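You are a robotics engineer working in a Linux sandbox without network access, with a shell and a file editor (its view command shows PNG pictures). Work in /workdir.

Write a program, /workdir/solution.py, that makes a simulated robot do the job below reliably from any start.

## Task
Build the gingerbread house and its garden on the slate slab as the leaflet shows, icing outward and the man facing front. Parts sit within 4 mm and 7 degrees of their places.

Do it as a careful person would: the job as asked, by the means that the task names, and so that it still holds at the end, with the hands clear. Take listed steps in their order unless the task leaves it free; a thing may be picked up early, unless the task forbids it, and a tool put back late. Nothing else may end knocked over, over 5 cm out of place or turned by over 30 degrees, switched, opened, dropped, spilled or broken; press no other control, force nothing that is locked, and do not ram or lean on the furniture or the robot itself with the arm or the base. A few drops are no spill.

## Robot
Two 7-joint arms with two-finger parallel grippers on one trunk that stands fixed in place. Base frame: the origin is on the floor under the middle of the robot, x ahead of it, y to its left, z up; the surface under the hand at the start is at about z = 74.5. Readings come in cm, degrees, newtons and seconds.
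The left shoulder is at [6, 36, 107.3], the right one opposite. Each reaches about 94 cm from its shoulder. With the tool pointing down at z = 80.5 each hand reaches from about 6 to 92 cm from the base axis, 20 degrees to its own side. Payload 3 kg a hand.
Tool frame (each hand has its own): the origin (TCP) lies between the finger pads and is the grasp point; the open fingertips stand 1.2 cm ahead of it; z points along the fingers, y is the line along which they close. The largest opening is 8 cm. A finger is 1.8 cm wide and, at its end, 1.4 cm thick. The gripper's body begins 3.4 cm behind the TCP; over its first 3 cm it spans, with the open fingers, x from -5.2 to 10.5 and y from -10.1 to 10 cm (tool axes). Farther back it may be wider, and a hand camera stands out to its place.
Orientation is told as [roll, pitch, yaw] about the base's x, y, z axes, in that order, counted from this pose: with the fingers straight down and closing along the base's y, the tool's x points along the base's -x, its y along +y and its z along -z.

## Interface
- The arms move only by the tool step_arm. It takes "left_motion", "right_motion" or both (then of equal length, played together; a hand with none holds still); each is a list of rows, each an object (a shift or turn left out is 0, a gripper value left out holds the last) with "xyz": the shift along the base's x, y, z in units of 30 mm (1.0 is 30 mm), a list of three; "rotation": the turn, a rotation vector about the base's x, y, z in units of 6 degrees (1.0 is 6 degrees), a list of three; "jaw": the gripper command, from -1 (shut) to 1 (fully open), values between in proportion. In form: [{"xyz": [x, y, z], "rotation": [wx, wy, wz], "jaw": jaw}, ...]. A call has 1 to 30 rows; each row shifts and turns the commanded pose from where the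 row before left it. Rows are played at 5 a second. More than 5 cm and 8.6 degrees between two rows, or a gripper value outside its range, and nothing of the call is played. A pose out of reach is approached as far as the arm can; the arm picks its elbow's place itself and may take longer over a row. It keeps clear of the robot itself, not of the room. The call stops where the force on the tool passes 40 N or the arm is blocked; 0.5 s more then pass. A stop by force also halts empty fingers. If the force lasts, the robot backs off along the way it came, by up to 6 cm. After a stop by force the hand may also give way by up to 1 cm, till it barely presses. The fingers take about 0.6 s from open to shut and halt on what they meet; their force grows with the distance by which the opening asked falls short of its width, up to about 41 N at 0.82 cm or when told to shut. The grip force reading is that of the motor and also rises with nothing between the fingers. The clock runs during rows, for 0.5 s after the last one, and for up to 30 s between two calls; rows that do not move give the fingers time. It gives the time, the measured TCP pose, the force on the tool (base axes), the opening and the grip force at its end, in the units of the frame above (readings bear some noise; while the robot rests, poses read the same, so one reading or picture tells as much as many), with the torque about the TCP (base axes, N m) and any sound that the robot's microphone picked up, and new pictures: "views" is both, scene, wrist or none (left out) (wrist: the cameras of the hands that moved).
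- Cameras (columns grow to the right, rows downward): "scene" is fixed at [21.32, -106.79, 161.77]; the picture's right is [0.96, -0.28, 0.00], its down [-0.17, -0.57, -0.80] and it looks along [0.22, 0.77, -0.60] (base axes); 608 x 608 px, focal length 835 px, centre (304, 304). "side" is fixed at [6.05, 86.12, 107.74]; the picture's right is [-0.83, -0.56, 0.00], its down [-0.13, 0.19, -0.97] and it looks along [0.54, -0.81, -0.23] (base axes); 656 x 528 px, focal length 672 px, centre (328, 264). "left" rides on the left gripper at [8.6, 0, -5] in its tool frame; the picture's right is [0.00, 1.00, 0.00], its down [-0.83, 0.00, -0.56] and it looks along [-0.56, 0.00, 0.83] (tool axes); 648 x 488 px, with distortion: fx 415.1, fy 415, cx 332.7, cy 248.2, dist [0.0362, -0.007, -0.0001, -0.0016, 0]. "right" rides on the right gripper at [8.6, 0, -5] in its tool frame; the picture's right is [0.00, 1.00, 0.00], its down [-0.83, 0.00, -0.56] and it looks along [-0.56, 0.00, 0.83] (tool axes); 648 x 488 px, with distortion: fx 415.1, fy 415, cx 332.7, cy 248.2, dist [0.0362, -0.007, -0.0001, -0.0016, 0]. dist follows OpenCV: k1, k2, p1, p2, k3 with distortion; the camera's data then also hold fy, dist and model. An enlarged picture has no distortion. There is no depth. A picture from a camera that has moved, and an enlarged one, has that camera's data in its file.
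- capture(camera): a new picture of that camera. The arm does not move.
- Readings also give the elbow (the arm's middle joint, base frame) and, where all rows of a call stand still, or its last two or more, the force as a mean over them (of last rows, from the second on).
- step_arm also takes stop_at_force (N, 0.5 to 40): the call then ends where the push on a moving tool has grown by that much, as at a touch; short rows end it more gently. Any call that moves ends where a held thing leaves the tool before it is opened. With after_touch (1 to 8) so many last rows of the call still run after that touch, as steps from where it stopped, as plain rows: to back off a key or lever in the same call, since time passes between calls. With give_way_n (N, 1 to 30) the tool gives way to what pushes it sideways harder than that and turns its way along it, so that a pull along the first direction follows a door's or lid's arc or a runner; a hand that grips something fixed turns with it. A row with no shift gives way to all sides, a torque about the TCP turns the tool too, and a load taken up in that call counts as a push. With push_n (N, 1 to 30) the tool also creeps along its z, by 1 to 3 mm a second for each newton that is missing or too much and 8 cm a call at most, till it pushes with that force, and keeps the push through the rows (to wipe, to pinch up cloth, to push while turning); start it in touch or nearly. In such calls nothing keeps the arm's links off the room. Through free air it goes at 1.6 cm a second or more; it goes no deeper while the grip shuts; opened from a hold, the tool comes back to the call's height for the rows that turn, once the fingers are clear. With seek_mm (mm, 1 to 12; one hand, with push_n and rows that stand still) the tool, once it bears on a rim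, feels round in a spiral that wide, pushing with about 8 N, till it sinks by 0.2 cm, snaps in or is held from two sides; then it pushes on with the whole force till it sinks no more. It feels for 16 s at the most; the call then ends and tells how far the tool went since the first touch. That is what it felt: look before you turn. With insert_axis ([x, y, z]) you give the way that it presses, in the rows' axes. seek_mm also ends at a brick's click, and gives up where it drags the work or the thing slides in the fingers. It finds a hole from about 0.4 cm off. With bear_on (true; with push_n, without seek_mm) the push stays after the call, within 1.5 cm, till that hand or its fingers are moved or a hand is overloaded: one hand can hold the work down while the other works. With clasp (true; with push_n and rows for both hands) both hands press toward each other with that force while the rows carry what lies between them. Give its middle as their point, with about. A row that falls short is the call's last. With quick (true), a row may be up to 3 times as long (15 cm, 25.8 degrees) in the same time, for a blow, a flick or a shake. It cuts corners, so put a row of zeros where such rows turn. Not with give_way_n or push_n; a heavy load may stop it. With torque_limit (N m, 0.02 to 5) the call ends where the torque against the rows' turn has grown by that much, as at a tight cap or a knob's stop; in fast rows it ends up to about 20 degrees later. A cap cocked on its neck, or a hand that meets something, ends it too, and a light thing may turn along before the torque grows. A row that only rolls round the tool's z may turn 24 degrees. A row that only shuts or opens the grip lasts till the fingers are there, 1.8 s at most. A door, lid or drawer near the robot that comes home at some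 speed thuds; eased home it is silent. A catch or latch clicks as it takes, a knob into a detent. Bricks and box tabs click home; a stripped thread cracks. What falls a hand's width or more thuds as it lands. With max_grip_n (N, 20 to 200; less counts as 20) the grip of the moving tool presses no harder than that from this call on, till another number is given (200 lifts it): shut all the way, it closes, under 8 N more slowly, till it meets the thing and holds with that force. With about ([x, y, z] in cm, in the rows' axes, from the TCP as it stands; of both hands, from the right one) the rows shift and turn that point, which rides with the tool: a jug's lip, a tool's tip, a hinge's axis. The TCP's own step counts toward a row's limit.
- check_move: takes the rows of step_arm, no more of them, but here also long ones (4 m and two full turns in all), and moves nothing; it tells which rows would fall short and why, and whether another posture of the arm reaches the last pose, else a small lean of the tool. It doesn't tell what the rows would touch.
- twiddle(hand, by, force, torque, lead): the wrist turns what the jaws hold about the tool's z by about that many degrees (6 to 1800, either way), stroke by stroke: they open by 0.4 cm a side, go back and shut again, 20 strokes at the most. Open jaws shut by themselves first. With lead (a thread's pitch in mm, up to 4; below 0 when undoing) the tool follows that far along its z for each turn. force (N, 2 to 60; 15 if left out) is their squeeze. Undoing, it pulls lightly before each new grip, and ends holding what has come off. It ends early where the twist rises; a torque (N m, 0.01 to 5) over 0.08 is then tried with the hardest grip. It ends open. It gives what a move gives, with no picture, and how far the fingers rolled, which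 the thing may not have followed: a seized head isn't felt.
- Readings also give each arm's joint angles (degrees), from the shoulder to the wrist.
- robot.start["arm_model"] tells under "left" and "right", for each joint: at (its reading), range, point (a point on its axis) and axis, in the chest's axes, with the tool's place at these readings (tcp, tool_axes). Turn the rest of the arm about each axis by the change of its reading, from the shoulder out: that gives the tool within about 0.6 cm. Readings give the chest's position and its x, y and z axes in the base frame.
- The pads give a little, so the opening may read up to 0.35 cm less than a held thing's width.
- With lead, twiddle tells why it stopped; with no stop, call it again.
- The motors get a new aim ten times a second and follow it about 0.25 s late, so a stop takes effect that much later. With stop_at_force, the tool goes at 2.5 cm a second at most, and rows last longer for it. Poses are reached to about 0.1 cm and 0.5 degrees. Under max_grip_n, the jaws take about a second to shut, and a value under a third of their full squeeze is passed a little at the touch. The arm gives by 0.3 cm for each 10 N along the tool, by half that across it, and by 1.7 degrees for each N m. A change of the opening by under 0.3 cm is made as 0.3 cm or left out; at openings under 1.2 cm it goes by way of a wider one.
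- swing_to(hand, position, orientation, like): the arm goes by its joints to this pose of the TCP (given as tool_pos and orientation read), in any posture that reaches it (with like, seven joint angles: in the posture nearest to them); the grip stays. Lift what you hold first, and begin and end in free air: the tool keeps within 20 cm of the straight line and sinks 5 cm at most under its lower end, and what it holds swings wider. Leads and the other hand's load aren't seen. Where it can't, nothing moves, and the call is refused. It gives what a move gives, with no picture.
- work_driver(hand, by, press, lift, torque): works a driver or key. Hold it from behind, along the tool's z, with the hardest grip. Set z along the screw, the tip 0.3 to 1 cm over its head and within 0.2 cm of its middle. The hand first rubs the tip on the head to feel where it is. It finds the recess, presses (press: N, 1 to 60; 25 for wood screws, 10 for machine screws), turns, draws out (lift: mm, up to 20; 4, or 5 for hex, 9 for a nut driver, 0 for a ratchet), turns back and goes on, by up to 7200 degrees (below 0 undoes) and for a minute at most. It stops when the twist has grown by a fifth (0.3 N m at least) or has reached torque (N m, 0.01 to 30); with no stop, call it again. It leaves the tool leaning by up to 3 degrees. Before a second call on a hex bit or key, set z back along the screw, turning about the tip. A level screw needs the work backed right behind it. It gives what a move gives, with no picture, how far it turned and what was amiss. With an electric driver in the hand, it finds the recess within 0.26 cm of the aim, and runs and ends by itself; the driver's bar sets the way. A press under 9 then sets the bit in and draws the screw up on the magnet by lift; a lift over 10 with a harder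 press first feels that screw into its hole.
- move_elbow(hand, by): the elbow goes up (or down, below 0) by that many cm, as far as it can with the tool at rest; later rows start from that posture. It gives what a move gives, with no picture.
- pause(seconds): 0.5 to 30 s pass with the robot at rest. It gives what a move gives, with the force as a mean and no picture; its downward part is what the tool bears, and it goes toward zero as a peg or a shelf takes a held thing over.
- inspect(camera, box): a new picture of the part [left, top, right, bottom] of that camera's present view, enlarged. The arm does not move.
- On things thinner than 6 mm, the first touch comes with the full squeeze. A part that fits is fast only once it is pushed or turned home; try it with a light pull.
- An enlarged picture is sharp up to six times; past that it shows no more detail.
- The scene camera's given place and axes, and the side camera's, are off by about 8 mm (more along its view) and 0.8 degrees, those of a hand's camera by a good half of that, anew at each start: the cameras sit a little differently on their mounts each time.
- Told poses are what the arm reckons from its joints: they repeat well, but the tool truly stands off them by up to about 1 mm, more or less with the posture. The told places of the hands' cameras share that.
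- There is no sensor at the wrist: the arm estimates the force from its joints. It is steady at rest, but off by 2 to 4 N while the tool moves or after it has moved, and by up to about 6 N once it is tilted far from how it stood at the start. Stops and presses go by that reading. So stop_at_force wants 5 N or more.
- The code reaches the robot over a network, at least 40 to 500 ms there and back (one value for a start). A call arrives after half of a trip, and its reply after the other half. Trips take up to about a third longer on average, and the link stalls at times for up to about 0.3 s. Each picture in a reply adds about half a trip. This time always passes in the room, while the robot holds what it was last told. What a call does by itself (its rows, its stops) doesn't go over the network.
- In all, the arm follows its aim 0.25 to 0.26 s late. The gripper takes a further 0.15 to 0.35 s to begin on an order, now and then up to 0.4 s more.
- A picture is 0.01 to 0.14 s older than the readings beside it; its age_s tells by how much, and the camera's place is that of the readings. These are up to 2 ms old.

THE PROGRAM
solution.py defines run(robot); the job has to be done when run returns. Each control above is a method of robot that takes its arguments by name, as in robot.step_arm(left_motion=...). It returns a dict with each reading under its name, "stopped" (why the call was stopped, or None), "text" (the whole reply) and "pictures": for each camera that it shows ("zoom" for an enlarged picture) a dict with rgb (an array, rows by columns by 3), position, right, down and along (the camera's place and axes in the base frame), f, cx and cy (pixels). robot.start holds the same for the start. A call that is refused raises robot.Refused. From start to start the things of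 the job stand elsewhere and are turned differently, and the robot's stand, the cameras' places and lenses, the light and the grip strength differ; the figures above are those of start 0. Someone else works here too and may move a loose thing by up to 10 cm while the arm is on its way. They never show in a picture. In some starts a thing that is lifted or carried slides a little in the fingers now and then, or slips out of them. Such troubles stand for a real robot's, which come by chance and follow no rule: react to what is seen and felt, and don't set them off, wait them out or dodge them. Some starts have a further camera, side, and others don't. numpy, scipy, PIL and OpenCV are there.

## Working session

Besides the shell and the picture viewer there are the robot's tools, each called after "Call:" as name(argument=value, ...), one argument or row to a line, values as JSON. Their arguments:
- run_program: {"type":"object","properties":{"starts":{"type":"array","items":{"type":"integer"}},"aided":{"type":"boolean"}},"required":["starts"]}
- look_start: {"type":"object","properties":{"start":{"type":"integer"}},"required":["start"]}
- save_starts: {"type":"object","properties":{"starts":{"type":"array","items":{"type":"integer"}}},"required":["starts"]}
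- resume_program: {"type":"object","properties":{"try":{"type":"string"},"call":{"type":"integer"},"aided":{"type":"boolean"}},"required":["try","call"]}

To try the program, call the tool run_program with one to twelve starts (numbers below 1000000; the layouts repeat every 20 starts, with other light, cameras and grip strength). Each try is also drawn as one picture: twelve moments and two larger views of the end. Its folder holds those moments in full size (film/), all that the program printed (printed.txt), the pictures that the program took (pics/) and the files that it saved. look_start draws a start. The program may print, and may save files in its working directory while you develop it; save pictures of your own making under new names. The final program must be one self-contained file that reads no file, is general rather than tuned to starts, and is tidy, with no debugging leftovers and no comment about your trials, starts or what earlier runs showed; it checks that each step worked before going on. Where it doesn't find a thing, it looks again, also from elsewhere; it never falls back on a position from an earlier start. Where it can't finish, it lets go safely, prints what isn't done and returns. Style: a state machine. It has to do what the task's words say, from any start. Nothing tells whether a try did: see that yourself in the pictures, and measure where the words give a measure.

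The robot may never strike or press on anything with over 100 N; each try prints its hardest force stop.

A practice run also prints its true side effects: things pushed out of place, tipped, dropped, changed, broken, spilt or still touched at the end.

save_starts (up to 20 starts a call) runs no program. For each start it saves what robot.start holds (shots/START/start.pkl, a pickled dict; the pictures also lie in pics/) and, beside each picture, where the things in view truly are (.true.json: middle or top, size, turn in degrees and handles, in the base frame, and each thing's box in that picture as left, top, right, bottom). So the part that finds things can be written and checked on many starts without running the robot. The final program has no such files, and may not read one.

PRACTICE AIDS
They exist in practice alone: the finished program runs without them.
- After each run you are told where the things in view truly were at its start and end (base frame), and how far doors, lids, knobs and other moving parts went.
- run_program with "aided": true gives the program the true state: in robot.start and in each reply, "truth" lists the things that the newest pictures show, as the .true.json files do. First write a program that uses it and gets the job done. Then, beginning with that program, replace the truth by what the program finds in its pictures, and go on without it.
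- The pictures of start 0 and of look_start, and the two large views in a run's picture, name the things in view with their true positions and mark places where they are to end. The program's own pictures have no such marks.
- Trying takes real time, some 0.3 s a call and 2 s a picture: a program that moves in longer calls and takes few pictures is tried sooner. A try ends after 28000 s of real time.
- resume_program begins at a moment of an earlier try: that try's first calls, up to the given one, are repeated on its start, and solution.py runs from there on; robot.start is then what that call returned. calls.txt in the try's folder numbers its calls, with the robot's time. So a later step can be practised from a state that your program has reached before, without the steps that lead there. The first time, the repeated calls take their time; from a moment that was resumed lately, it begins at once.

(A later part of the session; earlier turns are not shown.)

```bash
cd /workdir && cat src/f_plan.py
```

```text
# ---------------------------------------------------------------- planning

PICK_TILT, PLACE_TILT = 60.0, 50.0
STAND_OFF = 13.0
BOARD_CLEARANCE = TABLE_HEIGHT + 1.8

# Grips across a plate's edges: the middle (x, z), the closing line's angle from x, and the width.
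EDGE_GRIPS = {"wall": [(x, 3.0, 90, 6.0) for x in (-5.55, -2.5, 0, 2.5, 5.55)],
              "door gable": [(side * 3.8, 2.4, 0, 4.8) for side in (-1, 1)] + [(0, 7.8, 90, 6.8)]
              + [(side * 5.85, 3.52, 90, 7.05) for side in (-1, 1)],
              "plain gable": [(side * 5.85, 3.52, 90, 7.05) for side in (-1, 1)],
              "short tree": [(0, 3.0, 90, 6.0), (0, 0.5, 0, 5.6), (0, 2.7, 0, 4.6), (0, 4.6, 0, 3.6)],
              "tall tree": [(0, 0.5, 0, 5.6), (0, 2.7, 0, 4.6), (0, 4.6, 0, 3.6)],
              "man": [(0, 3.95, 0, 4.88), (0, 5.5, 0, 2.2), (0, 0.25, 0, 3.8)],
              "fence": [(0, 1.3, 0, 6.4), (0, 2.0, 0, 6.4)] + [(x, 1.7, 90, 3.4) for x in (-0.8, 0.8)]}
# Ways to set the pads on a grip's middle, with a cost: deep, by their tips, by their corners, and a little aslant.
EDGE_HOLDS = [(turn("x", roll) @ shift(aside, 0, -back), cost + abs(roll) / 8) for roll in (0, -7, 7)
              for aside, back, cost in ((0, 0, 0), (0, 0.35, 0.15), (0, 0.65, 0.6), (0, 0.95, 1.2), (0, 1.05, 2.0),
                                        (0.5, 0.92, 1.7), (-0.5, 0.92, 1.7), (0.5, 1.04, 2.4), (-0.5, 1.04, 2.4))]
KNOB_HOLDS = [(shift(z=-back), cost) for back, cost in ((0.6, 0), (0.85, 0.3), (1.1, 0.9))]


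def skins(things):
    return np.concatenate([apply(thing.pose, thing.shape.skin) for thing in things] + [np.zeros((0, 3))])


def opening_for(width, play):
    return round(min(width + play, FULL_OPENING), 1)


@dataclass(eq=False)
class Grip:
    """The tool's pose in a part's frame, the width between the pads, and how poor a hold it is."""
    kind: str
    pose: np.ndarray
    width: float
    cost: float = 0.0

    def resembles(self, other):
        return (np.abs(self.pose - other.pose) < (0.3, 0.3, 0.3, 0.9)).all()

    @cached_property
    def fits(self):
        """Whether the fingers get there, and meet the part first where they are meant to."""
        skin = SHAPES[self.kind].skin
        way_in = np.array([self.pose @ shift(z=-back) for back in (0, 1.5, 3)])
        return (room(finger_solids(round(self.width + 0.4, 1)), self.pose, skin, 0.2) > 0
                and room(finger_solids(opening_for(self.width, GRASP_PLAY)), way_in, skin, 0.3).min() > 0.2)


def grip_centres(kind):
    """Poses whose y is a line to close along, with the width there, a cost, and the ways to set the pads on it."""
    body = SHAPES[kind].solids[0]
    if kind == "stick":
        for y in (0, -3, 3):
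            yield shift(y=y) @ turn("z", 90), 1.0, abs(y) / 2, [(shift(z=-0.8), 0)]
        return
    pad = np.mgrid[-0.8:0.81:0.2, -0.8:0.81:0.2].reshape(2, -1).T
    for point in np.mgrid[-5.6:5.7:0.8, -6.6:11:0.6].reshape(2, -1).T:
        depth = -outline_distance(body.outline, np.r_[[point], pad + point])
        if (depth > 0).mean() > 0.35 and depth[0] < 2.1:
            cost = 2 * (depth <= 0).mean() + abs(point[0]) / 4 + 0.5 * max(0, 1.8 - depth[0]) + 2 * (kind == "roof")
            centre = body.pose @ shift(*point, (body.low + body.high) / 2) @ inverse(FACING)
            yield centre, THICKNESS, cost, [(shift(z=-0.25), 0)]
    for x, z, angle, width in EDGE_GRIPS.get(kind, []):
        yield shift(x, 0, z) @ turn("y", angle) @ turn("z", 90), width, 1.8 + abs(x) / 4, EDGE_HOLDS
    if kind == "roof":
        for y in (0, -3.5, 3.5):
            yield shift(0, y, THICKNESS / 2) @ turn("z", 90), 7.2, 1.8 + abs(y) / 4, EDGE_HOLDS
        for angle in (0, 90):
            yield shift(z=THICKNESS + 0.8) @ turn("z", angle), 1.7, 0, KNOB_HOLDS


@lru_cache(maxsize=None)
def grips(kind):
    """All grips that keep the hand's body off the part itself."""
    shape, found = SHAPES[kind], []
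    points = np.r_[shape.solids[0].corners, few(shape.skin, 100)]
    rounds = np.array([turn("y", angle) @ turn("z", flip) @ FINGERS_DOWN
                       for angle in range(0, 360, 15) for flip in (0, 180)])
    for centre, width, cost, holds in grip_centres(kind):
        for hold, extra in holds:
            poses = centre @ rounds @ hold
            found += [Grip(kind, pose, width, cost + extra + 2.5 * (0.4 - spare))
                      for pose, spare in zip(poses, room(HAND_BODY, poses, points, 0.4)) if spare > 0.25]
    return found


def equivalents(kind, pose):
    """The poses in which a part looks the same."""
    if kind == "stick":
        return [pose @ turn("z", flip) @ turn("y", roll) for flip in (0, 180) for roll in range(0, 360, 15)]
    return [pose, pose @ turn("z", 180)] if kind in ("roof", "short tree", "tall tree", "fence") else [pose]


def slant(tools, limit):
    """A cost for how far the tool is from pointing down; infinite beyond the limit."""
    tilts = np.degrees(np.arccos(np.clip(-tools[..., 2, 2], -1, 1)))
    return np.where(tilts < limit, tilts ** 2 / 2500, np.inf)


def crowding(tool, opening, points, floor, slack=0.0):
    """A cost for how little room the hand has at this pose and on its way there; infinite for none."""
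    way_in = np.array([tool @ shift(z=-back) for back in (0.0, 1.5, APPROACH)])
    body = min(lowest(HAND_BODY, tool) - BOARD_CLEARANCE + 0.8, room(HAND_BODY, way_in, points, 1.2).min())
    if body + slack < 0.3:
        return np.inf
    fingers = min(lowest(finger_solids(opening), tool) - floor, room(finger_solids(opening), way_in, points, 0.4).min())
    return 2.5 * (1.2 - body) + 3 * (0.4 - fingers) if fingers + slack > 0.07 else np.inf


def strain(arm, tool, rise):
    """A cost for how near the arm is to its limits at this pose and above it; infinite out of reach."""
    cost = 0.0
    for pose in (tool, moved(tool, rise * UP), tool @ shift(z=-APPROACH)):
        joints = arm.chain.solve(pose)
        if joints is None:
            return np.inf
        cost = max(cost, max(AT_EASE - arm.chain.ease(joints), 0) / 8 + abs(joints[2]) / 100)
    return cost


def arm_gap(arm, joints, other, other_joints):
    (a, a_radii), (b, b_radii) = arm.chain.spheres(joints), other.chain.spheres(other_joints)
    return (np.linalg.norm(a[:, None] - b, axis=2) - a_radii[:, None] - b_radii).min()


@dataclass
class Plan:
    """A hand and its grip; where the part goes to, and how far above that it is let go."""
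    cost: float = np.inf
    arm: Arm = None
    grip: Grip = None
    goal: np.ndarray = None
    drop: float = 0.0

    def __bool__(self):
        return bool(self.cost < np.inf)

    def plus(self, cost):
        return replace(self, cost=self.cost + cost)


def cheapest(plans):
    return min(plans, key=lambda plan: plan.cost, default=Plan())


class Planner:
    """Chooses hands and grips for one part among the other things, and avoids grips that have failed."""

    def __init__(self, arms, part, target, rise, others, failures):
        self.arms, self.part, self.rise, self.others = arms, part, rise, others
        self.goals = equivalents(part.kind, target)
        self.around = skins(others)
        self.at_part, self.at_target = (self.around[np.linalg.norm(self.around - pose[:3, 3], axis=1) < 30]
                                        for pose in (part.pose, target))
        self.grips = grips(part.kind)
        self.poses = np.array([grip.pose for grip in self.grips])
        self.costs = np.array([grip.cost + 1.5 * sum(map(grip.resembles, failures)) for grip in self.grips])
        self.pick_slants = slant(part.pose @ self.poses, PICK_TILT)
        self.place_slants = np.min([slant(goal @ self.poses, PLACE_TILT) for goal in self.goals], axis=0)
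        self.floor = min(lowest(part.shape.solids, part.pose), BOARD_CLEARANCE)
        self.fitting, self.setting = lru_cache(None)(self.fitting), lru_cache(None)(self.setting)

    def taking(self, index):
        """A plan for each hand that can take the part where it lies with the grip of this number."""
        grip = self.grips[index]
        tool = self.part.pose @ grip.pose
        cost = crowding(tool, opening_for(grip.width, GRASP_PLAY), self.at_part, self.floor)
        if cost == np.inf or not grip.fits:
            return []
        cost += self.costs[index] + self.pick_slants[index]
        plans = [Plan(cost + strain(arm, tool, 3) + np.linalg.norm(tool[:3, 3] - arm.chain.shoulder) / 60, arm, grip)
                 for arm in self.arms]
        return list(filter(None, plans))

    def fitting(self, grip, slack=0.0):
        """Plans for how a hand with this grip has room at the part's place."""
        opening, slants = opening_for(grip.width, RELEASE_PLAY), slant(np.array(self.goals) @ grip.pose, PLACE_TILT + 40 * slack)
        plans = [cheapest(Plan(slants[i] + 2.5 * drop + crowding(moved(self.goals[i] @ grip.pose, drop * UP), opening, self.at_target, 0, slack),
                               None, grip, self.goals[i], drop) for drop in (0.05, 0.35))
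                 for i in np.argsort(slants)[:6] if slants[i] < np.inf]
        return list(filter(None, plans))

    def setting(self, arm, grip, slack=0.0):
        """The best way for this hand and grip to set the part in its place."""
        return cheapest(replace(plan, arm=arm).plus(strain(arm, plan.goal @ grip.pose, self.rise))
                        for plan in self.fitting(grip, slack))

    def transfer(self):
        """The best plan by which one hand takes the part and sets it in."""
        best, bounds = Plan(), self.costs + self.pick_slants + self.place_slants
        for index in np.argsort(bounds):
            if bounds[index] + 0.6 >= best.cost:
                break
            best = cheapest([best] + [self.setting(plan.arm, plan.grip).plus(plan.cost) for plan in self.taking(index)])
        return best

    @cached_property
    def takings(self):
        """All plans to take the part, the best first."""
        plans = [plan for index in np.flatnonzero(self.pick_slants < np.inf) for plan in self.taking(index)]
        return sorted(plans, key=lambda plan: plan.cost)

    def fetch(self):
        """The best plan to take the part, only to put it down again."""
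        return cheapest(self.takings)

    def relay(self):
        """The best plan to take the part such that the other hand can take it over and set it in."""
        tried, plans = [], []
        for plan in self.takings:
            if not any(plan.arm is earlier.arm and plan.grip.resembles(earlier.grip) for earlier in tried):
                tried.append(plan)
                plans += filter(None, [plan.plus(self.handover(plan.arm, plan.grip).cost)])
            if len(plans) == 8 or len(tried) == 40:
                break
        return cheapest(plans)

    def handover(self, giver, held, meeting=None):
        """The best plan for the other hand to take the part over; its goal is where the hands meet."""
        taker = next(arm for arm in self.arms if arm is not giver)
        skin = few(hand_skin(opening_for(held.width, RELEASE_PLAY)), 700)
        skin = np.concatenate([apply(held.pose @ shift(z=-back), skin) for back in (0, 5)])
        options, bounds = [], self.costs + self.place_slants
        apart = self.poses[:, :3, 2] @ held.pose[:3, 2] < 0.4
        for index in (i for i in np.argsort(bounds) if apart[i] and bounds[i] < np.inf):
            grip = self.grips[index]
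            way_in = np.array([grip.pose @ shift(z=-back) for back in (0, 4, 8)])
            if len(options) < 40 and self.fitting(grip, 0.0) and grip.fits:
                spare = room(HAND_BODY + finger_solids(opening_for(grip.width, GRASP_PLAY)), way_in, skin, 2.0).min()
                if spare > 0.6 and self.setting(taker, grip):
                    options.append(self.setting(taker, grip).plus(self.costs[index] + 2 - spare))
        for plan in sorted(options, key=lambda plan: plan.cost)[:12]:
            for pose in self.meetings(giver, held, plan.grip) if meeting is None else [meeting]:
                if self.can_meet(pose, (giver, held), (taker, plan.grip)):
                    return replace(plan, goal=pose)
        return Plan()

    def meetings(self, giver, held, grip):
        """Poses of the part in which both hands come slantwise from above, each from its own side."""
        a, b = held.pose[:3, 2], grip.pose[:3, 2]
        up, across = -unit(a + b), unit(b - a) * giver.chain.outward
        level = inverse(frame(np.cross(across, up), across, up, self.part.shape.middle))
        middle = self.goals[0][:3, 3]
        for height, ahead, aside, yaw in product((11, 17, 24), (0, 8), (0, -14, 14), (0, -35, 35, -70, 70)):
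            yield shift(middle[0] + ahead, aside, TABLE_HEIGHT + height) @ turn("z", yaw) @ level

    def can_meet(self, pose, *hands):
        """Whether both hands reach the part there, with room around them and between the arms."""
        postures = []
        for arm, grip in hands:
            tools = np.array([pose @ grip.pose @ shift(z=-back) for back in (0, STAND_OFF)])
            postures.append([arm.chain.solve(tool) for tool in tools])
            if (any(joints is None for joints in postures[-1]) or lowest(HAND_BODY, tools[0]) < BOARD_CLEARANCE + 1.5
                    or room(HAND_BODY + finger_solids(FULL_OPENING), tools, self.around, 2).min() < 2):
                return False
        return (room(self.part.shape.solids, pose, self.around, 2) >= 2
                and all(arm_gap(hands[0][0], postures[0][i], hands[1][0], postures[1][1 - i]) > 3.5 for i in (0, 1)))


def way_out(part, others):
    """The direction in which the part comes free most easily."""
    ways = [UP] + [unit((x, y, 1)) for x, y in arc(0, 0, 1, count=6)]
    around = skins(others)
    spare = [room(part.shape.solids, np.array([moved(part.pose, way * far) for far in (1, 2, 3, 4)]), around, 0.3).sum()
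             for way in ways]
    return ways[0 if spare[0] > max(spare) - 1.0 else np.argmax(spare)]


def stations(arm, other, centre, others, directions):
    """Those of the camera's distances, azimuths and elevations that are within reach and clear."""
    around = skins(others)
    for direction in directions:
        tool = looking(centre, *direction)
        joints = arm.chain.solve(tool)
        if (joints is not None and tool[0, 3] > 18 and arm_gap(arm, joints, other, other.joints) > 5
                and room(HAND_BODY + finger_solids(FULL_OPENING), tool, around, 4) >= 4):
            yield tool, joints


def viewpoints(arm, other, thing, others, descent):
    """Tool poses from which the arm's camera sees the thing well, now and after a descent; the best first."""
    spots = np.concatenate([few(spots, 60 if colour == thing.shape.colour else 12)
                            for colour, spots in thing.shape.spots.items() if colour != "bare"])
    points, normals = apply(thing.pose, spots[:, 0]), spots[:, 1] @ thing.pose[:3, :3].T
    standing, centre = blockers_for(thing, others), thing.middle - descent / 2 * UP

    def visibility(eye, lower):
        sight = unit(eye - points + lower)
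        shown = np.clip((sight * normals).sum(1), 0, 0.7)
        for solid, pose in standing + [(solid, moved(pose, -lower)) for solid, pose in other.solids()]:
            shown[solid.hides(apply(inverse(pose), points - lower + 0.3 * sight), apply(inverse(pose), eye))] = 0
        return shown.mean()

    found, other_sight = [], unit((other.pose @ CAMERA_PLACE)[:3, 3] - thing.middle)
    for tool, joints in stations(arm, other, centre, others + [thing],
                                 product((28, 36), range(0, 360, 20), (25, 40, 55, 75))):
        eye = (tool @ CAMERA_PLACE)[:3, 3]
        effort = np.linalg.norm(eye - centre) / 200 + np.abs(joints - arm.joints).max() / 800
        sameness = 0.3 * (unit(eye - centre) @ other_sight) ** 2 if other.held else 0
        found.append((min(visibility(eye, lower * UP) for lower in {0, descent}) * (1 - effort - sameness), tool))
    return [tool for _, tool in sorted(found, key=lambda option: -option[0])]


def routes(arm, other, goal, others, floor):
    """Clear ways to the goal, the lowest first: up to one pose, by the joints to another, and down."""
    around = skins(others)
    load = [(HAND_BODY + finger_solids(round(arm.opening, 1)), np.eye(4))]
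    load += [(arm.held.shape.solids, arm.in_hand)] if arm.held else []
    least_gap = min(1.5, arm_gap(arm, arm.joints, other, other.joints) - 0.5)

    def clear(tool, joints):
        return (all(lowest(solids, tool @ pose) > floor + 2 and room(solids, tool @ pose, around, 2.5) >= 2.5
                    for solids, pose in load) and arm_gap(arm, joints, other, other.joints) > least_gap)

    def ladder(foot, seed):
        for height in (0, 3, 6, 10, 14, 19, 25):
            tool = moved(foot, height * UP)
            joints = arm.chain.follow(tool, seed) if height else seed
            if height and (arm.chain.ease(joints) < 3 or np.abs(joints - seed).max() > 60):
                return
            if clear(tool, joints):
                yield height, tool, joints
            seed = joints

    final = arm.chain.solve(goal)
    if final is None or arm_gap(arm, final, other, other.joints) < 3:
        return
    for (_, start, first), (_, end, last) in sorted(product(ladder(arm.aim, arm.joints), ladder(goal, final)),
                                                    key=lambda pair: pair[0][0] + pair[1][0]):
        count = int(gap(start, end)[0] / 2 + np.abs(last - first).max() / 10) + 1
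        if all(clear(arm.chain.forward(joints)[0], joints) for joints in np.linspace(first, last, count + 2)[1:-1]):
            yield start, end, last


def free_spots(arm, slab, others):
    """Tool poses that have the held part just above the table, beside the slab and clear of all things."""
    around, part = skins(others), arm.held
    load = [(HAND_BODY + finger_solids(FULL_OPENING), np.eye(4)), (part.shape.solids, arm.in_hand)]
    spots = [(x, 16) for x in (0, -12, 12, -24, 24, -36, 36)] + [(x, 0) for x in (-26, 26, -34, 34)]
    for (x, y), yaw in product(spots, (0, 45, -45, 90, -90)):
        tool = shift(*apply(slab.pose, (x, y, 0))) @ turn("z", yaw) @ shift(*-part.middle) @ arm.pose
        tool = moved(tool, UP * (TABLE_HEIGHT - min(lowest(solids, tool @ pose) for solids, pose in load)))
        if (all(room(solids, tool @ pose, around, 1.5) >= 1.5 for solids, pose in load)
                and arm.chain.solve(tool) is not None):
            yield moved(tool, 3 * UP)
```

```bash
cd /workdir && cat src/g_shop.py
```

```text
# ---------------------------------------------------------------- the table and what is on it

NEAR, ALIGNED = 0.3, 4.5
TALLEST_PART = 13.0


@dataclass(eq=False)
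class Step:
    """One part to be set in: its place in the slab's frame, and the height above it at which it first touches."""
    name: str
    kind: str
    place: np.ndarray
    engagement: float = CLIP_HEIGHT


def leaflet_steps():
    steps = [Step(f"{side} wall", "wall", WALL_PLACES[side]) for side in SIDES]
    steps += [Step("door gable", "door gable", shift(y=-2), 6.0),
              Step("plain gable", "plain gable", shift(y=7) @ turn("z", 180), 6.0)]
    steps += [Step(f"{side} roof", "roof", ROOF_PLACES[side]) for side in SIDES]
    steps += [Step("candy stick", "stick", STICK_PLACE, 1.0)]
    steps += [Step(f"{side} short tree", "short tree", TREE_PLACES[side]) for side in SIDES]
    steps += [Step(f"{side} tall tree", "tall tree", TREE_PLACES[side] @ turn("z", 90), 6.0) for side in SIDES]
    return steps + [Step("man", "man", MAN_PLACE), Step("fence", "fence", FENCE_PLACE)]


def is_at(part, place, distance=NEAR, angle=ALIGNED):
    """Whether the part is within so many cm and degrees of the place."""
    if part.kind == "stick":
        turned = np.degrees(np.arccos(min(1.0, abs(part.pose[:3, 1] @ place[:3, 1]))))
    else:
        turned = min(gap(part.pose, pose)[1] for pose in equivalents(part.kind, place))
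    return turned < angle and np.linalg.norm(part.middle - apply(place, part.shape.middle)) < distance


def rests_on(upper, lower):
    return upper.middle[2] > lower.middle[2] and depths(upper.at(moved(upper.pose, -0.6 * UP)), lower).max() > 0.2


class Workshop:
    """What is known of the things on the table, and how the arms get about among them and look at them."""

    def __init__(self, robot):
        self.robot = robot
        self.arms = [Arm(robot, side) for side in SIDES]
        self.steps = leaflet_steps()
        self.slab, self.fixtures, self.parts = None, [], []

    # ---- what is known

    def things(self, but=None):
        return [thing for thing in [self.slab] + self.fixtures + self.parts if thing and thing is not but]

    def missing(self):
        """The kinds of the parts whose whereabouts are unknown."""
        return list((Counter(step.kind for step in self.steps) - Counter(part.kind for part in self.parts)).elements())

    def target(self, step):
        return self.slab.pose @ step.place

    def placed(self, step):
        """The part that is in this step's place, or None."""
        return next((part for part in self.parts if part.kind == step.kind and is_at(part, self.target(step))), None)

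    def loose(self):
        placed = [self.placed(step) for step in self.steps]
        return [part for part in self.parts if part not in placed]

    @property
    def holder(self):
        return next((arm for arm in self.arms if arm.held), None)

    def other(self, arm):
        return self.arms[arm is self.arms[0]]

    def free_arms(self, point):
        """The arms that hold nothing, the one nearest to the point first."""
        return sorted((arm for arm in self.arms if not arm.held),
                      key=lambda arm: np.linalg.norm(point - arm.chain.shoulder))

    # ---- getting about

    def try_travel(self, arm, goal):
        if np.allclose(arm.aim, goal, atol=0.01):
            return True
        floor = TABLE_HEIGHT + TALLEST_PART if self.missing() else BOARD_CLEARANCE
        for start, end, joints in islice(routes(arm, self.other(arm), goal, self.things(but=arm.held), floor), 6):
            if not arm.move(start, 2.0):
                raise Trouble(f"the {arm.side} hand was stopped on its way up")
            if arm.swing(end, joints):
                if not arm.move(goal, 1.0, stop_at_force=12):
                    raise Trouble(f"the {arm.side} hand was stopped on its way down")
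                return True
        return False

    def park(self, arm):
        return not arm.held and any(self.try_travel(arm, shift(x, y * arm.chain.outward, 110) @ FINGERS_DOWN)
                                    for x, y in ((36, 55), (42, 42), (48, 30)))

    def travel(self, arm, goal):
        """Goes to the pose by a clear way, with the other arm moved aside if need be. False where there is none."""
        return arm.chain.solve(goal) is not None and (
            self.try_travel(arm, goal) or any(self.park(aside) and self.try_travel(arm, goal)
                                              for aside in (self.other(arm), arm)))

    def go(self, arm, goal):
        if not self.travel(arm, goal):
            raise Trouble(f"the {arm.side} arm finds no clear way")

    # ---- looking

    def photo(self, arm, box=None):
        if box is None:
            picture = self.robot.capture(camera=arm.side)["pictures"][arm.side]
        else:
            picture = self.robot.inspect(camera=arm.side, box=box)["pictures"]["zoom"]
        fingers = [(solid, arm.pose) for solid in finger_solids(round(arm.opening, 2))]
        return View(picture, arm.camera_pose(picture), fingers + self.other(arm).solids(), arm.cast)

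    def anchor(self, views):
        """Corrects the common pose of these pictures by the slab in them, and gives the sighting of it."""
        sighting = refine(self.slab, views, self.things(), (0.12, 0.12, 0.12, 0.1, 0.1, 0.15))
        for view in views if sighting.confirmed else []:
            view.pose = self.slab.pose @ inverse(sighting.thing.pose) @ view.pose
        return sighting

    def close_up(self, arm, thing):
        """An enlarged picture of the thing, and the sighting of the slab that goes with it."""
        whole = self.photo(arm)
        pixels = whole.project(apply(thing.pose, thing.shape.skin))
        extent = np.ptp(pixels, axis=0) + 5 * whole.focal / np.linalg.norm(thing.middle - whole.eye)
        size = whole.size * np.clip((extent / whole.size).max(), 0.25, 1.0)
        corner = np.clip((pixels.min(0) + pixels.max(0) - size) / 2, 0, whole.size - size)
        enlarged = self.photo(arm, [int(value) for value in (*corner, *(corner + size))])
        return enlarged, self.anchor([whole, enlarged])

    def both_views(self, arm, thing):
        """The pictures of a thing at this arm's fingers: its own, and a close one from the other hand."""
        own = self.photo(arm)
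        beside, slab = self.close_up(self.other(arm), thing)
        if self.anchor([own]).refuted and slab.refuted:
            raise Trouble("the slab is not where it was")
        return [own, beside]

    def vantages(self, thing, descent=0.0):
        """Brings a free hand's camera to one good view of the thing after another, and yields its arm."""
        sights = []
        for arm in self.free_arms(thing.middle):
            other = self.other(arm)
            if np.linalg.norm(other.pose[:2, 3] - thing.middle[:2]) < 25:
                self.park(other)
            for tool in viewpoints(arm, other, thing, self.things(but=thing), descent)[:30]:
                sight = unit((tool @ CAMERA_PLACE)[:3, 3] - thing.middle)
                if len(sights) < 3 and all(sight @ earlier < 0.85 for earlier in sights) and self.travel(arm, tool):
                    sights.append(sight)
                    yield arm

    def look_around(self, point):
        """Pictures of the table round a point, from up to four sides."""
        views, azimuths = [], [0, 110, -110, 55, -55, 180]
        centre = np.r_[point[:2], TABLE_HEIGHT + 4]
        for arm in self.free_arms(centre):
            if len(views) < 3:
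                self.park(self.other(arm))
                for azimuth in list(azimuths):
                    directions = product((40, 33), azimuth + np.array([0, 20, -20]), (55, 67, 45))
                    tools = stations(arm, self.other(arm), centre, self.things(), directions)
                    if len(views) < 4 and any(self.travel(arm, tool) for tool, _ in islice(tools, 4)):
                        views.append(self.photo(arm))
                        azimuths.remove(azimuth)
        return views

    def follow_slab(self, views):
        """Finds the slab anew after it has been moved, and with it all that stands on it."""
        riders = [part for part in self.parts if part not in self.loose()]
        for slab in identify(["slab"], laid_out, views, self.fixtures + self.loose()):
            change = level_slab(slab.pose) @ inverse(self.slab.pose)
            for thing in [self.slab] + riders:
                thing.pose = change @ thing.pose

    def find_missing(self, views):
        def in_place(evidence):
            return [(self.target(step), (0.3, 0.3, 0.3, 3, 3, 3))
                    for step in self.steps if step.kind == evidence.kind and not self.placed(step)]

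        def anyhow(evidence):
            return in_place(evidence) + laid_out(evidence) + tumbled(evidence)

        self.parts[:0] = identify(self.missing(), anyhow, views, self.things())

    def take_stock(self, views):
        """Checks all things against the pictures, and finds again those that are gone from where they were."""
        slabs = [self.anchor([view]) for view in views]
        if sum(slab.refuted for slab in slabs) > sum(slab.confirmed for slab in slabs):
            self.follow_slab(views)
        self.find_missing(views)
        count, held = len(self.parts), [arm.held for arm in self.arms]
        for part in sorted(self.parts, key=lambda part: -part.middle[2]):
            placed = filter(None, map(self.placed, self.steps))
            if part in held or any(rests_on(upper, part) for upper in placed):
                continue
            sighting = refine(part, views, self.things(), (0.3, 0.3, 0.2, 2, 2, 2))
            if sighting.refuted:
                self.parts.remove(part)
            elif sighting.confirmed and not is_at(sighting.thing, part.pose, 0.25, 3):
                part.pose = sighting.thing.pose
        if len(self.parts) < count:
            self.find_missing(views)
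```

```bash
cd /workdir && cat src/h_job.py
```

```text
# ---------------------------------------------------------------- the job

class Builder(Workshop):
    """The state machine. Each state is a method that returns the next state."""

    HOVER = 1.8
    SLACK = 0.2
    STATES_PER_STEP = 90

    def __init__(self, robot):
        super().__init__(robot)
        self.step = self.part = self.plan = None
        self.in_the_way = False
        self.failed_grips = []

    def run(self):
        state, effort = self.find_slab, Counter()
        while state:
            effort[self.step] += 1
            try:
                state = self.give_up() if effort[self.step] > self.STATES_PER_STEP else state()
            except Trouble as trouble:
                print(f"Trouble: {trouble}")
                if isinstance(trouble, Slipped):
                    self.parts.remove(trouble.part)
                state = self.recover

    # ---- helpers of the states

    def planner(self):
        return Planner(self.arms, self.part, self.target(self.step), self.step.engagement + self.HOVER,
                       self.things(but=self.part), self.failed_grips)

    def held_grip(self):
        return Grip(self.part.kind, inverse(self.holder.in_hand), self.holder.opening)

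    def hover(self, height):
        """The tool's pose that has the part so high above its goal."""
        return moved(self.plan.goal, height * UP) @ inverse(self.holder.in_hand)

    def height_to_go(self):
        return self.part.middle[2] - self.part.at(self.plan.goal).middle[2]

    def will_settle(self):
        """Whether the held part is right over its place, and so low that it is guided there once it is let go."""
        height = self.height_to_go()
        return (height < min(self.step.engagement - 0.2, 0.8)
                and is_at(self.part, moved(self.plan.goal, height * UP), 0.4, 4.0))

    def glance(self, arm):
        """Corrects the part's pose by the picture of the hand that is about to take it."""
        sighting = refine(self.part, [self.photo(arm)], self.things(), (0.25, 0.25, 0.12, 0.7, 0.7, 1.5))
        if sighting.refuted:
            raise Trouble(f"the {self.part.kind} is no longer where it was")
        if sighting.confirmed:
            self.part.pose = sighting.thing.pose

    def measure_held(self):
        """Finds how the part sits in the fingers, and gives the sighting of it."""
        arm = self.holder
        sighting = refine_held(self.part, self.both_views(arm, self.part), self.things(), arm.pose)
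        if sighting.confirmed:
            arm.hold(self.part, sighting.thing.pose)
        return sighting

    def watch_held(self, descent=0.0):
        """Brings the free hand's camera to where it sees the held part; False where it does from nowhere."""
        return any(self.measure_held().confirmed for _ in self.vantages(self.part, descent))

    # ---- states: getting to know the table

    def find_slab(self):
        for y, arm in product((0, 25, -25), self.arms):
            if self.travel(arm, looking((50, y, TABLE_HEIGHT), 48, -20 * arm.chain.outward, 68)):
                for slab in identify(["slab"], laid_out, [self.photo(arm)], []):
                    self.slab = slab.at(level_slab(slab.pose))
                    self.fixtures = [Thing("leaflet", shift(*self.slab.pose[:3, 3]))]
                    return self.calibrate
        print("The slab is not to be seen.")
        return self.finish

    def calibrate(self):
        views = []
        for arm in self.arms:
            for distance, azimuth, elevation in ((38, -100, 50), (21, -120, 75), (21, -30, 55), (21, 60, 80), (40, 30, 60)):
                if self.travel(arm, looking(self.slab.middle, distance, azimuth * arm.chain.outward, elevation)):
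                    views.append((arm, self.photo(arm)))
            self.park(arm)
        calibrate_cameras(self.arms, self.slab, views)
        return self.survey

    def survey(self):
        views = []
        for arm, side in zip(self.arms, SIDES.values()):
            board, count = apply(self.slab.pose, (32 * side, 1, 2)), len(views)
            for azimuth, elevation in ((0, 48), (45, 58), (0, 58), (-30, 60), (0, 70)):
                if len(views) < count + 2 and self.travel(arm, looking(board, 42, azimuth * side, elevation)):
                    views.append(self.photo(arm))
        self.parts = sorted(identify(self.missing(), laid_out, views, self.things()), key=lambda part: part.middle[0])
        self.fixtures += [Thing(f"{part.kind} rails", part.pose) for part in self.parts if part.kind in PLATES]
        return self.scan if self.missing() else self.choose

    def scan(self):
        """Looks all over the table for the parts that are missing."""
        for x, y in ((-32, 0), (32, 0), (0, 0), (-20, 18), (20, 18), (-50, 8), (50, 8)):
            if self.missing():
                self.take_stock(self.look_around(apply(self.slab.pose, (x, y, 0))))
        if self.step and not any(part.kind == self.step.kind for part in self.loose()) and not self.placed(self.step):
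            print(f"The {self.step.name} is not to be seen.")
            return self.finish
        return self.choose

    def search(self):
        """Looks round the place where something has happened."""
        self.take_stock(self.look_around((self.part or self.slab).middle))
        return self.choose

    # ---- states: taking a part

    def choose(self):
        """Selects the next step and its part, or else a part that lies on that one or in its place."""
        if self.holder:
            return self.carry
        self.step = next((step for step in self.steps if not self.placed(step)), None)
        if not self.step:
            return self.review
        loose = self.loose()
        wanted = next((part for part in loose if part.kind == self.step.kind), None)
        if not wanted:
            return self.scan
        place = wanted.at(self.target(self.step))
        hindering = [part for part in self.parts if part is not wanted
                     and (rests_on(part, wanted) or part in loose and depths(place, part).max() > 0.1)]
        self.in_the_way = bool(hindering)
        self.part = max(hindering, key=lambda part: part.middle[2], default=wanted)
        return self.locate

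    def locate(self):
        """Measures the part closely and plans how to take it."""
        part, sightings = self.part, []
        lean = 1.5 if part.kind in PLATES and part.pose[2, 2] > 0.999 else 3.0
        for arm in self.vantages(part):
            view, _ = self.close_up(arm, part)
            sightings.append(refine(part, [view], self.things(), (0.35, 0.35, lean / 12, lean, lean, 3)))
            if sightings[-1].confirmed:
                part.pose = sightings[-1].thing.pose
                break
        if all(sighting.refuted for sighting in sightings):
            raise Trouble(f"the {part.kind} is not seen where it was")
        if self.placed(self.step):
            return self.choose
        planner = self.planner()
        self.plan = not self.in_the_way and (planner.transfer() or planner.relay()) or planner.fetch()
        if not self.plan:
            self.parts.append(self.parts.pop(self.parts.index(part)))
            raise Trouble(f"no grip fits the {part.kind}")
        return self.reach

    def reach(self):
        arm, grip = self.plan.arm, self.plan.grip
        self.failed_grips.append(grip)
        arm.set_jaws(opening_for(grip.width, GRASP_PLAY))
        tool = self.part.pose @ grip.pose
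        self.go(arm, tool @ shift(z=-(STAND_OFF if self.holder else APPROACH)))
        arm.retreat = arm.aim
        if not arm.move(tool @ shift(z=-APPROACH), stop_at_force=9):
            raise Trouble(f"the {arm.side} hand was stopped short of the {self.part.kind}")
        self.glance(arm)
        return self.grasp

    def grasp(self):
        arm, grip, part = self.plan.arm, self.plan.grip, self.part
        tool = part.pose @ grip.pose
        if arm.move(tool @ shift(z=0.5 - APPROACH)):
            arm.move(tool, 0.5, stop_at_force=9)
        if gap(arm.pose, tool)[0] > 0.35:
            raise Trouble(f"the fingers met something at the {part.kind}")
        self.glance(arm)
        if gap(part.pose @ grip.pose, tool)[0] > 0.5:
            raise Trouble(f"the {part.kind} has shifted")
        arm.set_jaws(0)
        if not max(grip.width - 0.6, EMPTY) < arm.opening < grip.width + 0.4:
            arm.set_jaws(opening_for(grip.width, GRASP_PLAY))
            raise Trouble(f"the fingers did not close on the {part.kind}")
        return self.take_over if self.holder else self.lift

    def lift(self):
        arm, part = self.plan.arm, self.part
        arm.hold(part, arm.pose @ inverse(self.plan.grip.pose))
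        if not arm.move(moved(arm.aim, 2.5 * way_out(part, self.things(but=part))), 0.5, stop_at_force=15):
            arm.let_go(APPROACH)
            raise Trouble(f"the {part.kind} does not come free")
        self.failed_grips.clear()
        return self.carry

    # ---- states: passing a part to the other hand

    def present(self):
        giver = self.holder
        plan = self.planner().handover(giver, self.held_grip())
        if not plan:
            return self.put_down
        self.go(giver, plan.goal @ inverse(giver.in_hand))
        if not self.watch_held():
            return self.put_down
        self.plan = self.planner().handover(giver, self.held_grip(), self.part.pose)
        return self.reach if self.plan else self.present

    def take_over(self):
        giver, taker = self.holder, self.plan.arm
        giver.let_go(STAND_OFF)
        taker.hold(self.part, taker.pose @ inverse(self.plan.grip.pose))
        if not giver.withdraw():
            raise Trouble(f"the {giver.side} hand does not come free")
        self.park(giver)
        self.failed_grips.clear()
        return self.carry

    # ---- states: setting a part in

    def carry(self):
        if self.in_the_way:
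            return self.put_down
        self.plan = self.planner().setting(self.holder, self.held_grip(), self.SLACK)
        if not self.plan:
            return self.present
        height = self.step.engagement + self.HOVER
        self.go(self.holder, self.hover(height))
        return self.align if self.watch_held(height) else self.put_down

    def align(self):
        """Brings the part right above its place, by how it has been seen to sit in the fingers."""
        arm, height = self.holder, self.step.engagement + self.HOVER
        distance, angle = gap(arm.pose, self.hover(height))
        settled = distance < 0.35 and angle < 2.5
        if not settled:
            self.plan = self.planner().setting(arm, self.held_grip(), self.SLACK)
            if not self.plan or gap(arm.pose, self.hover(height))[1] > 20:
                return self.carry
        if not arm.move(self.hover(height), 0.5, stop_at_force=10):
            raise Trouble(f"the {self.part.kind} met something above its place")
        if settled:
            return self.insert
        return self.align if self.measure_held().confirmed else self.carry

    def insert(self):
        arm, drop = self.holder, self.plan.drop
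        arm.retreat = arm.aim
        for force in (7, 12):
            now = self.height_to_go()
            stages = [(now + 0.1, 0.25), (self.step.engagement - 0.6, 0.25), (drop + 0.5, 0.4), (drop, 0.12)]
            for height, pace in stages:
                if drop <= height <= now + 0.1:
                    now = height - 0.1
                    if not arm.move(self.hover(height), pace, stop_at_force=force):
                        break
            if not self.measure_held().refuted and self.will_settle():
                return self.release
        raise Trouble(f"the {self.part.kind} does not go in")

    def release(self):
        arm = self.holder
        arm.let_go(APPROACH)
        self.part.pose = self.plan.goal
        if not arm.withdraw():
            raise Trouble(f"the {arm.side} hand does not come free")
        return self.check

    def check(self):
        sighting = refine(self.part, self.both_views(self.plan.arm, self.part), self.things(),
                          (0.25, 0.25, 0.25, 2.5, 2.5, 2.5))
        if sighting.confirmed:
            self.part.pose = sighting.thing.pose
        if not (sighting.confirmed and self.placed(self.step)):
            raise Trouble(f"the {self.step.name} is not seen in its place")
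        print(f"The {self.step.name} is in its place.")
        return self.choose

    def review(self):
        """Looks at the finished work from all sides."""
        self.part = None
        self.take_stock(self.look_around(self.slab.middle))
        return self.finish if all(map(self.placed, self.steps)) else self.choose

    # ---- states: after trouble, and at the end

    def recover(self):
        reply = self.robot.pause(seconds=1)
        for arm in self.arms:
            arm.read(reply)
        for arm in self.arms:
            arm.withdraw()
        return self.search if self.parts else self.find_slab

    def put_down(self):
        """Lays the held part on a free spot of the table, or where it is if none can be reached."""
        arm = self.holder
        for tool in islice(free_spots(arm, self.slab, self.things(but=arm.held)), 6):
            if self.travel(arm, tool):
                break
        arm.set_down()
        return self.search

    def give_up(self):
        with suppress(Trouble):
            for arm in self.arms:
                arm.withdraw()
            if self.holder:
                self.put_down()
        return self.finish()

    def finish(self):
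        for arm in self.arms:
            with suppress(Trouble):
                if arm.held:
                    arm.set_down()
            with suppress(Trouble):
                self.park(arm)
        left = [step.name for step in self.steps if not (self.slab and self.placed(step))]
        print(f"Not done: {', '.join(left)}." if left else "The house and its garden are built.")


def run(robot):
    Builder(robot).run()
```

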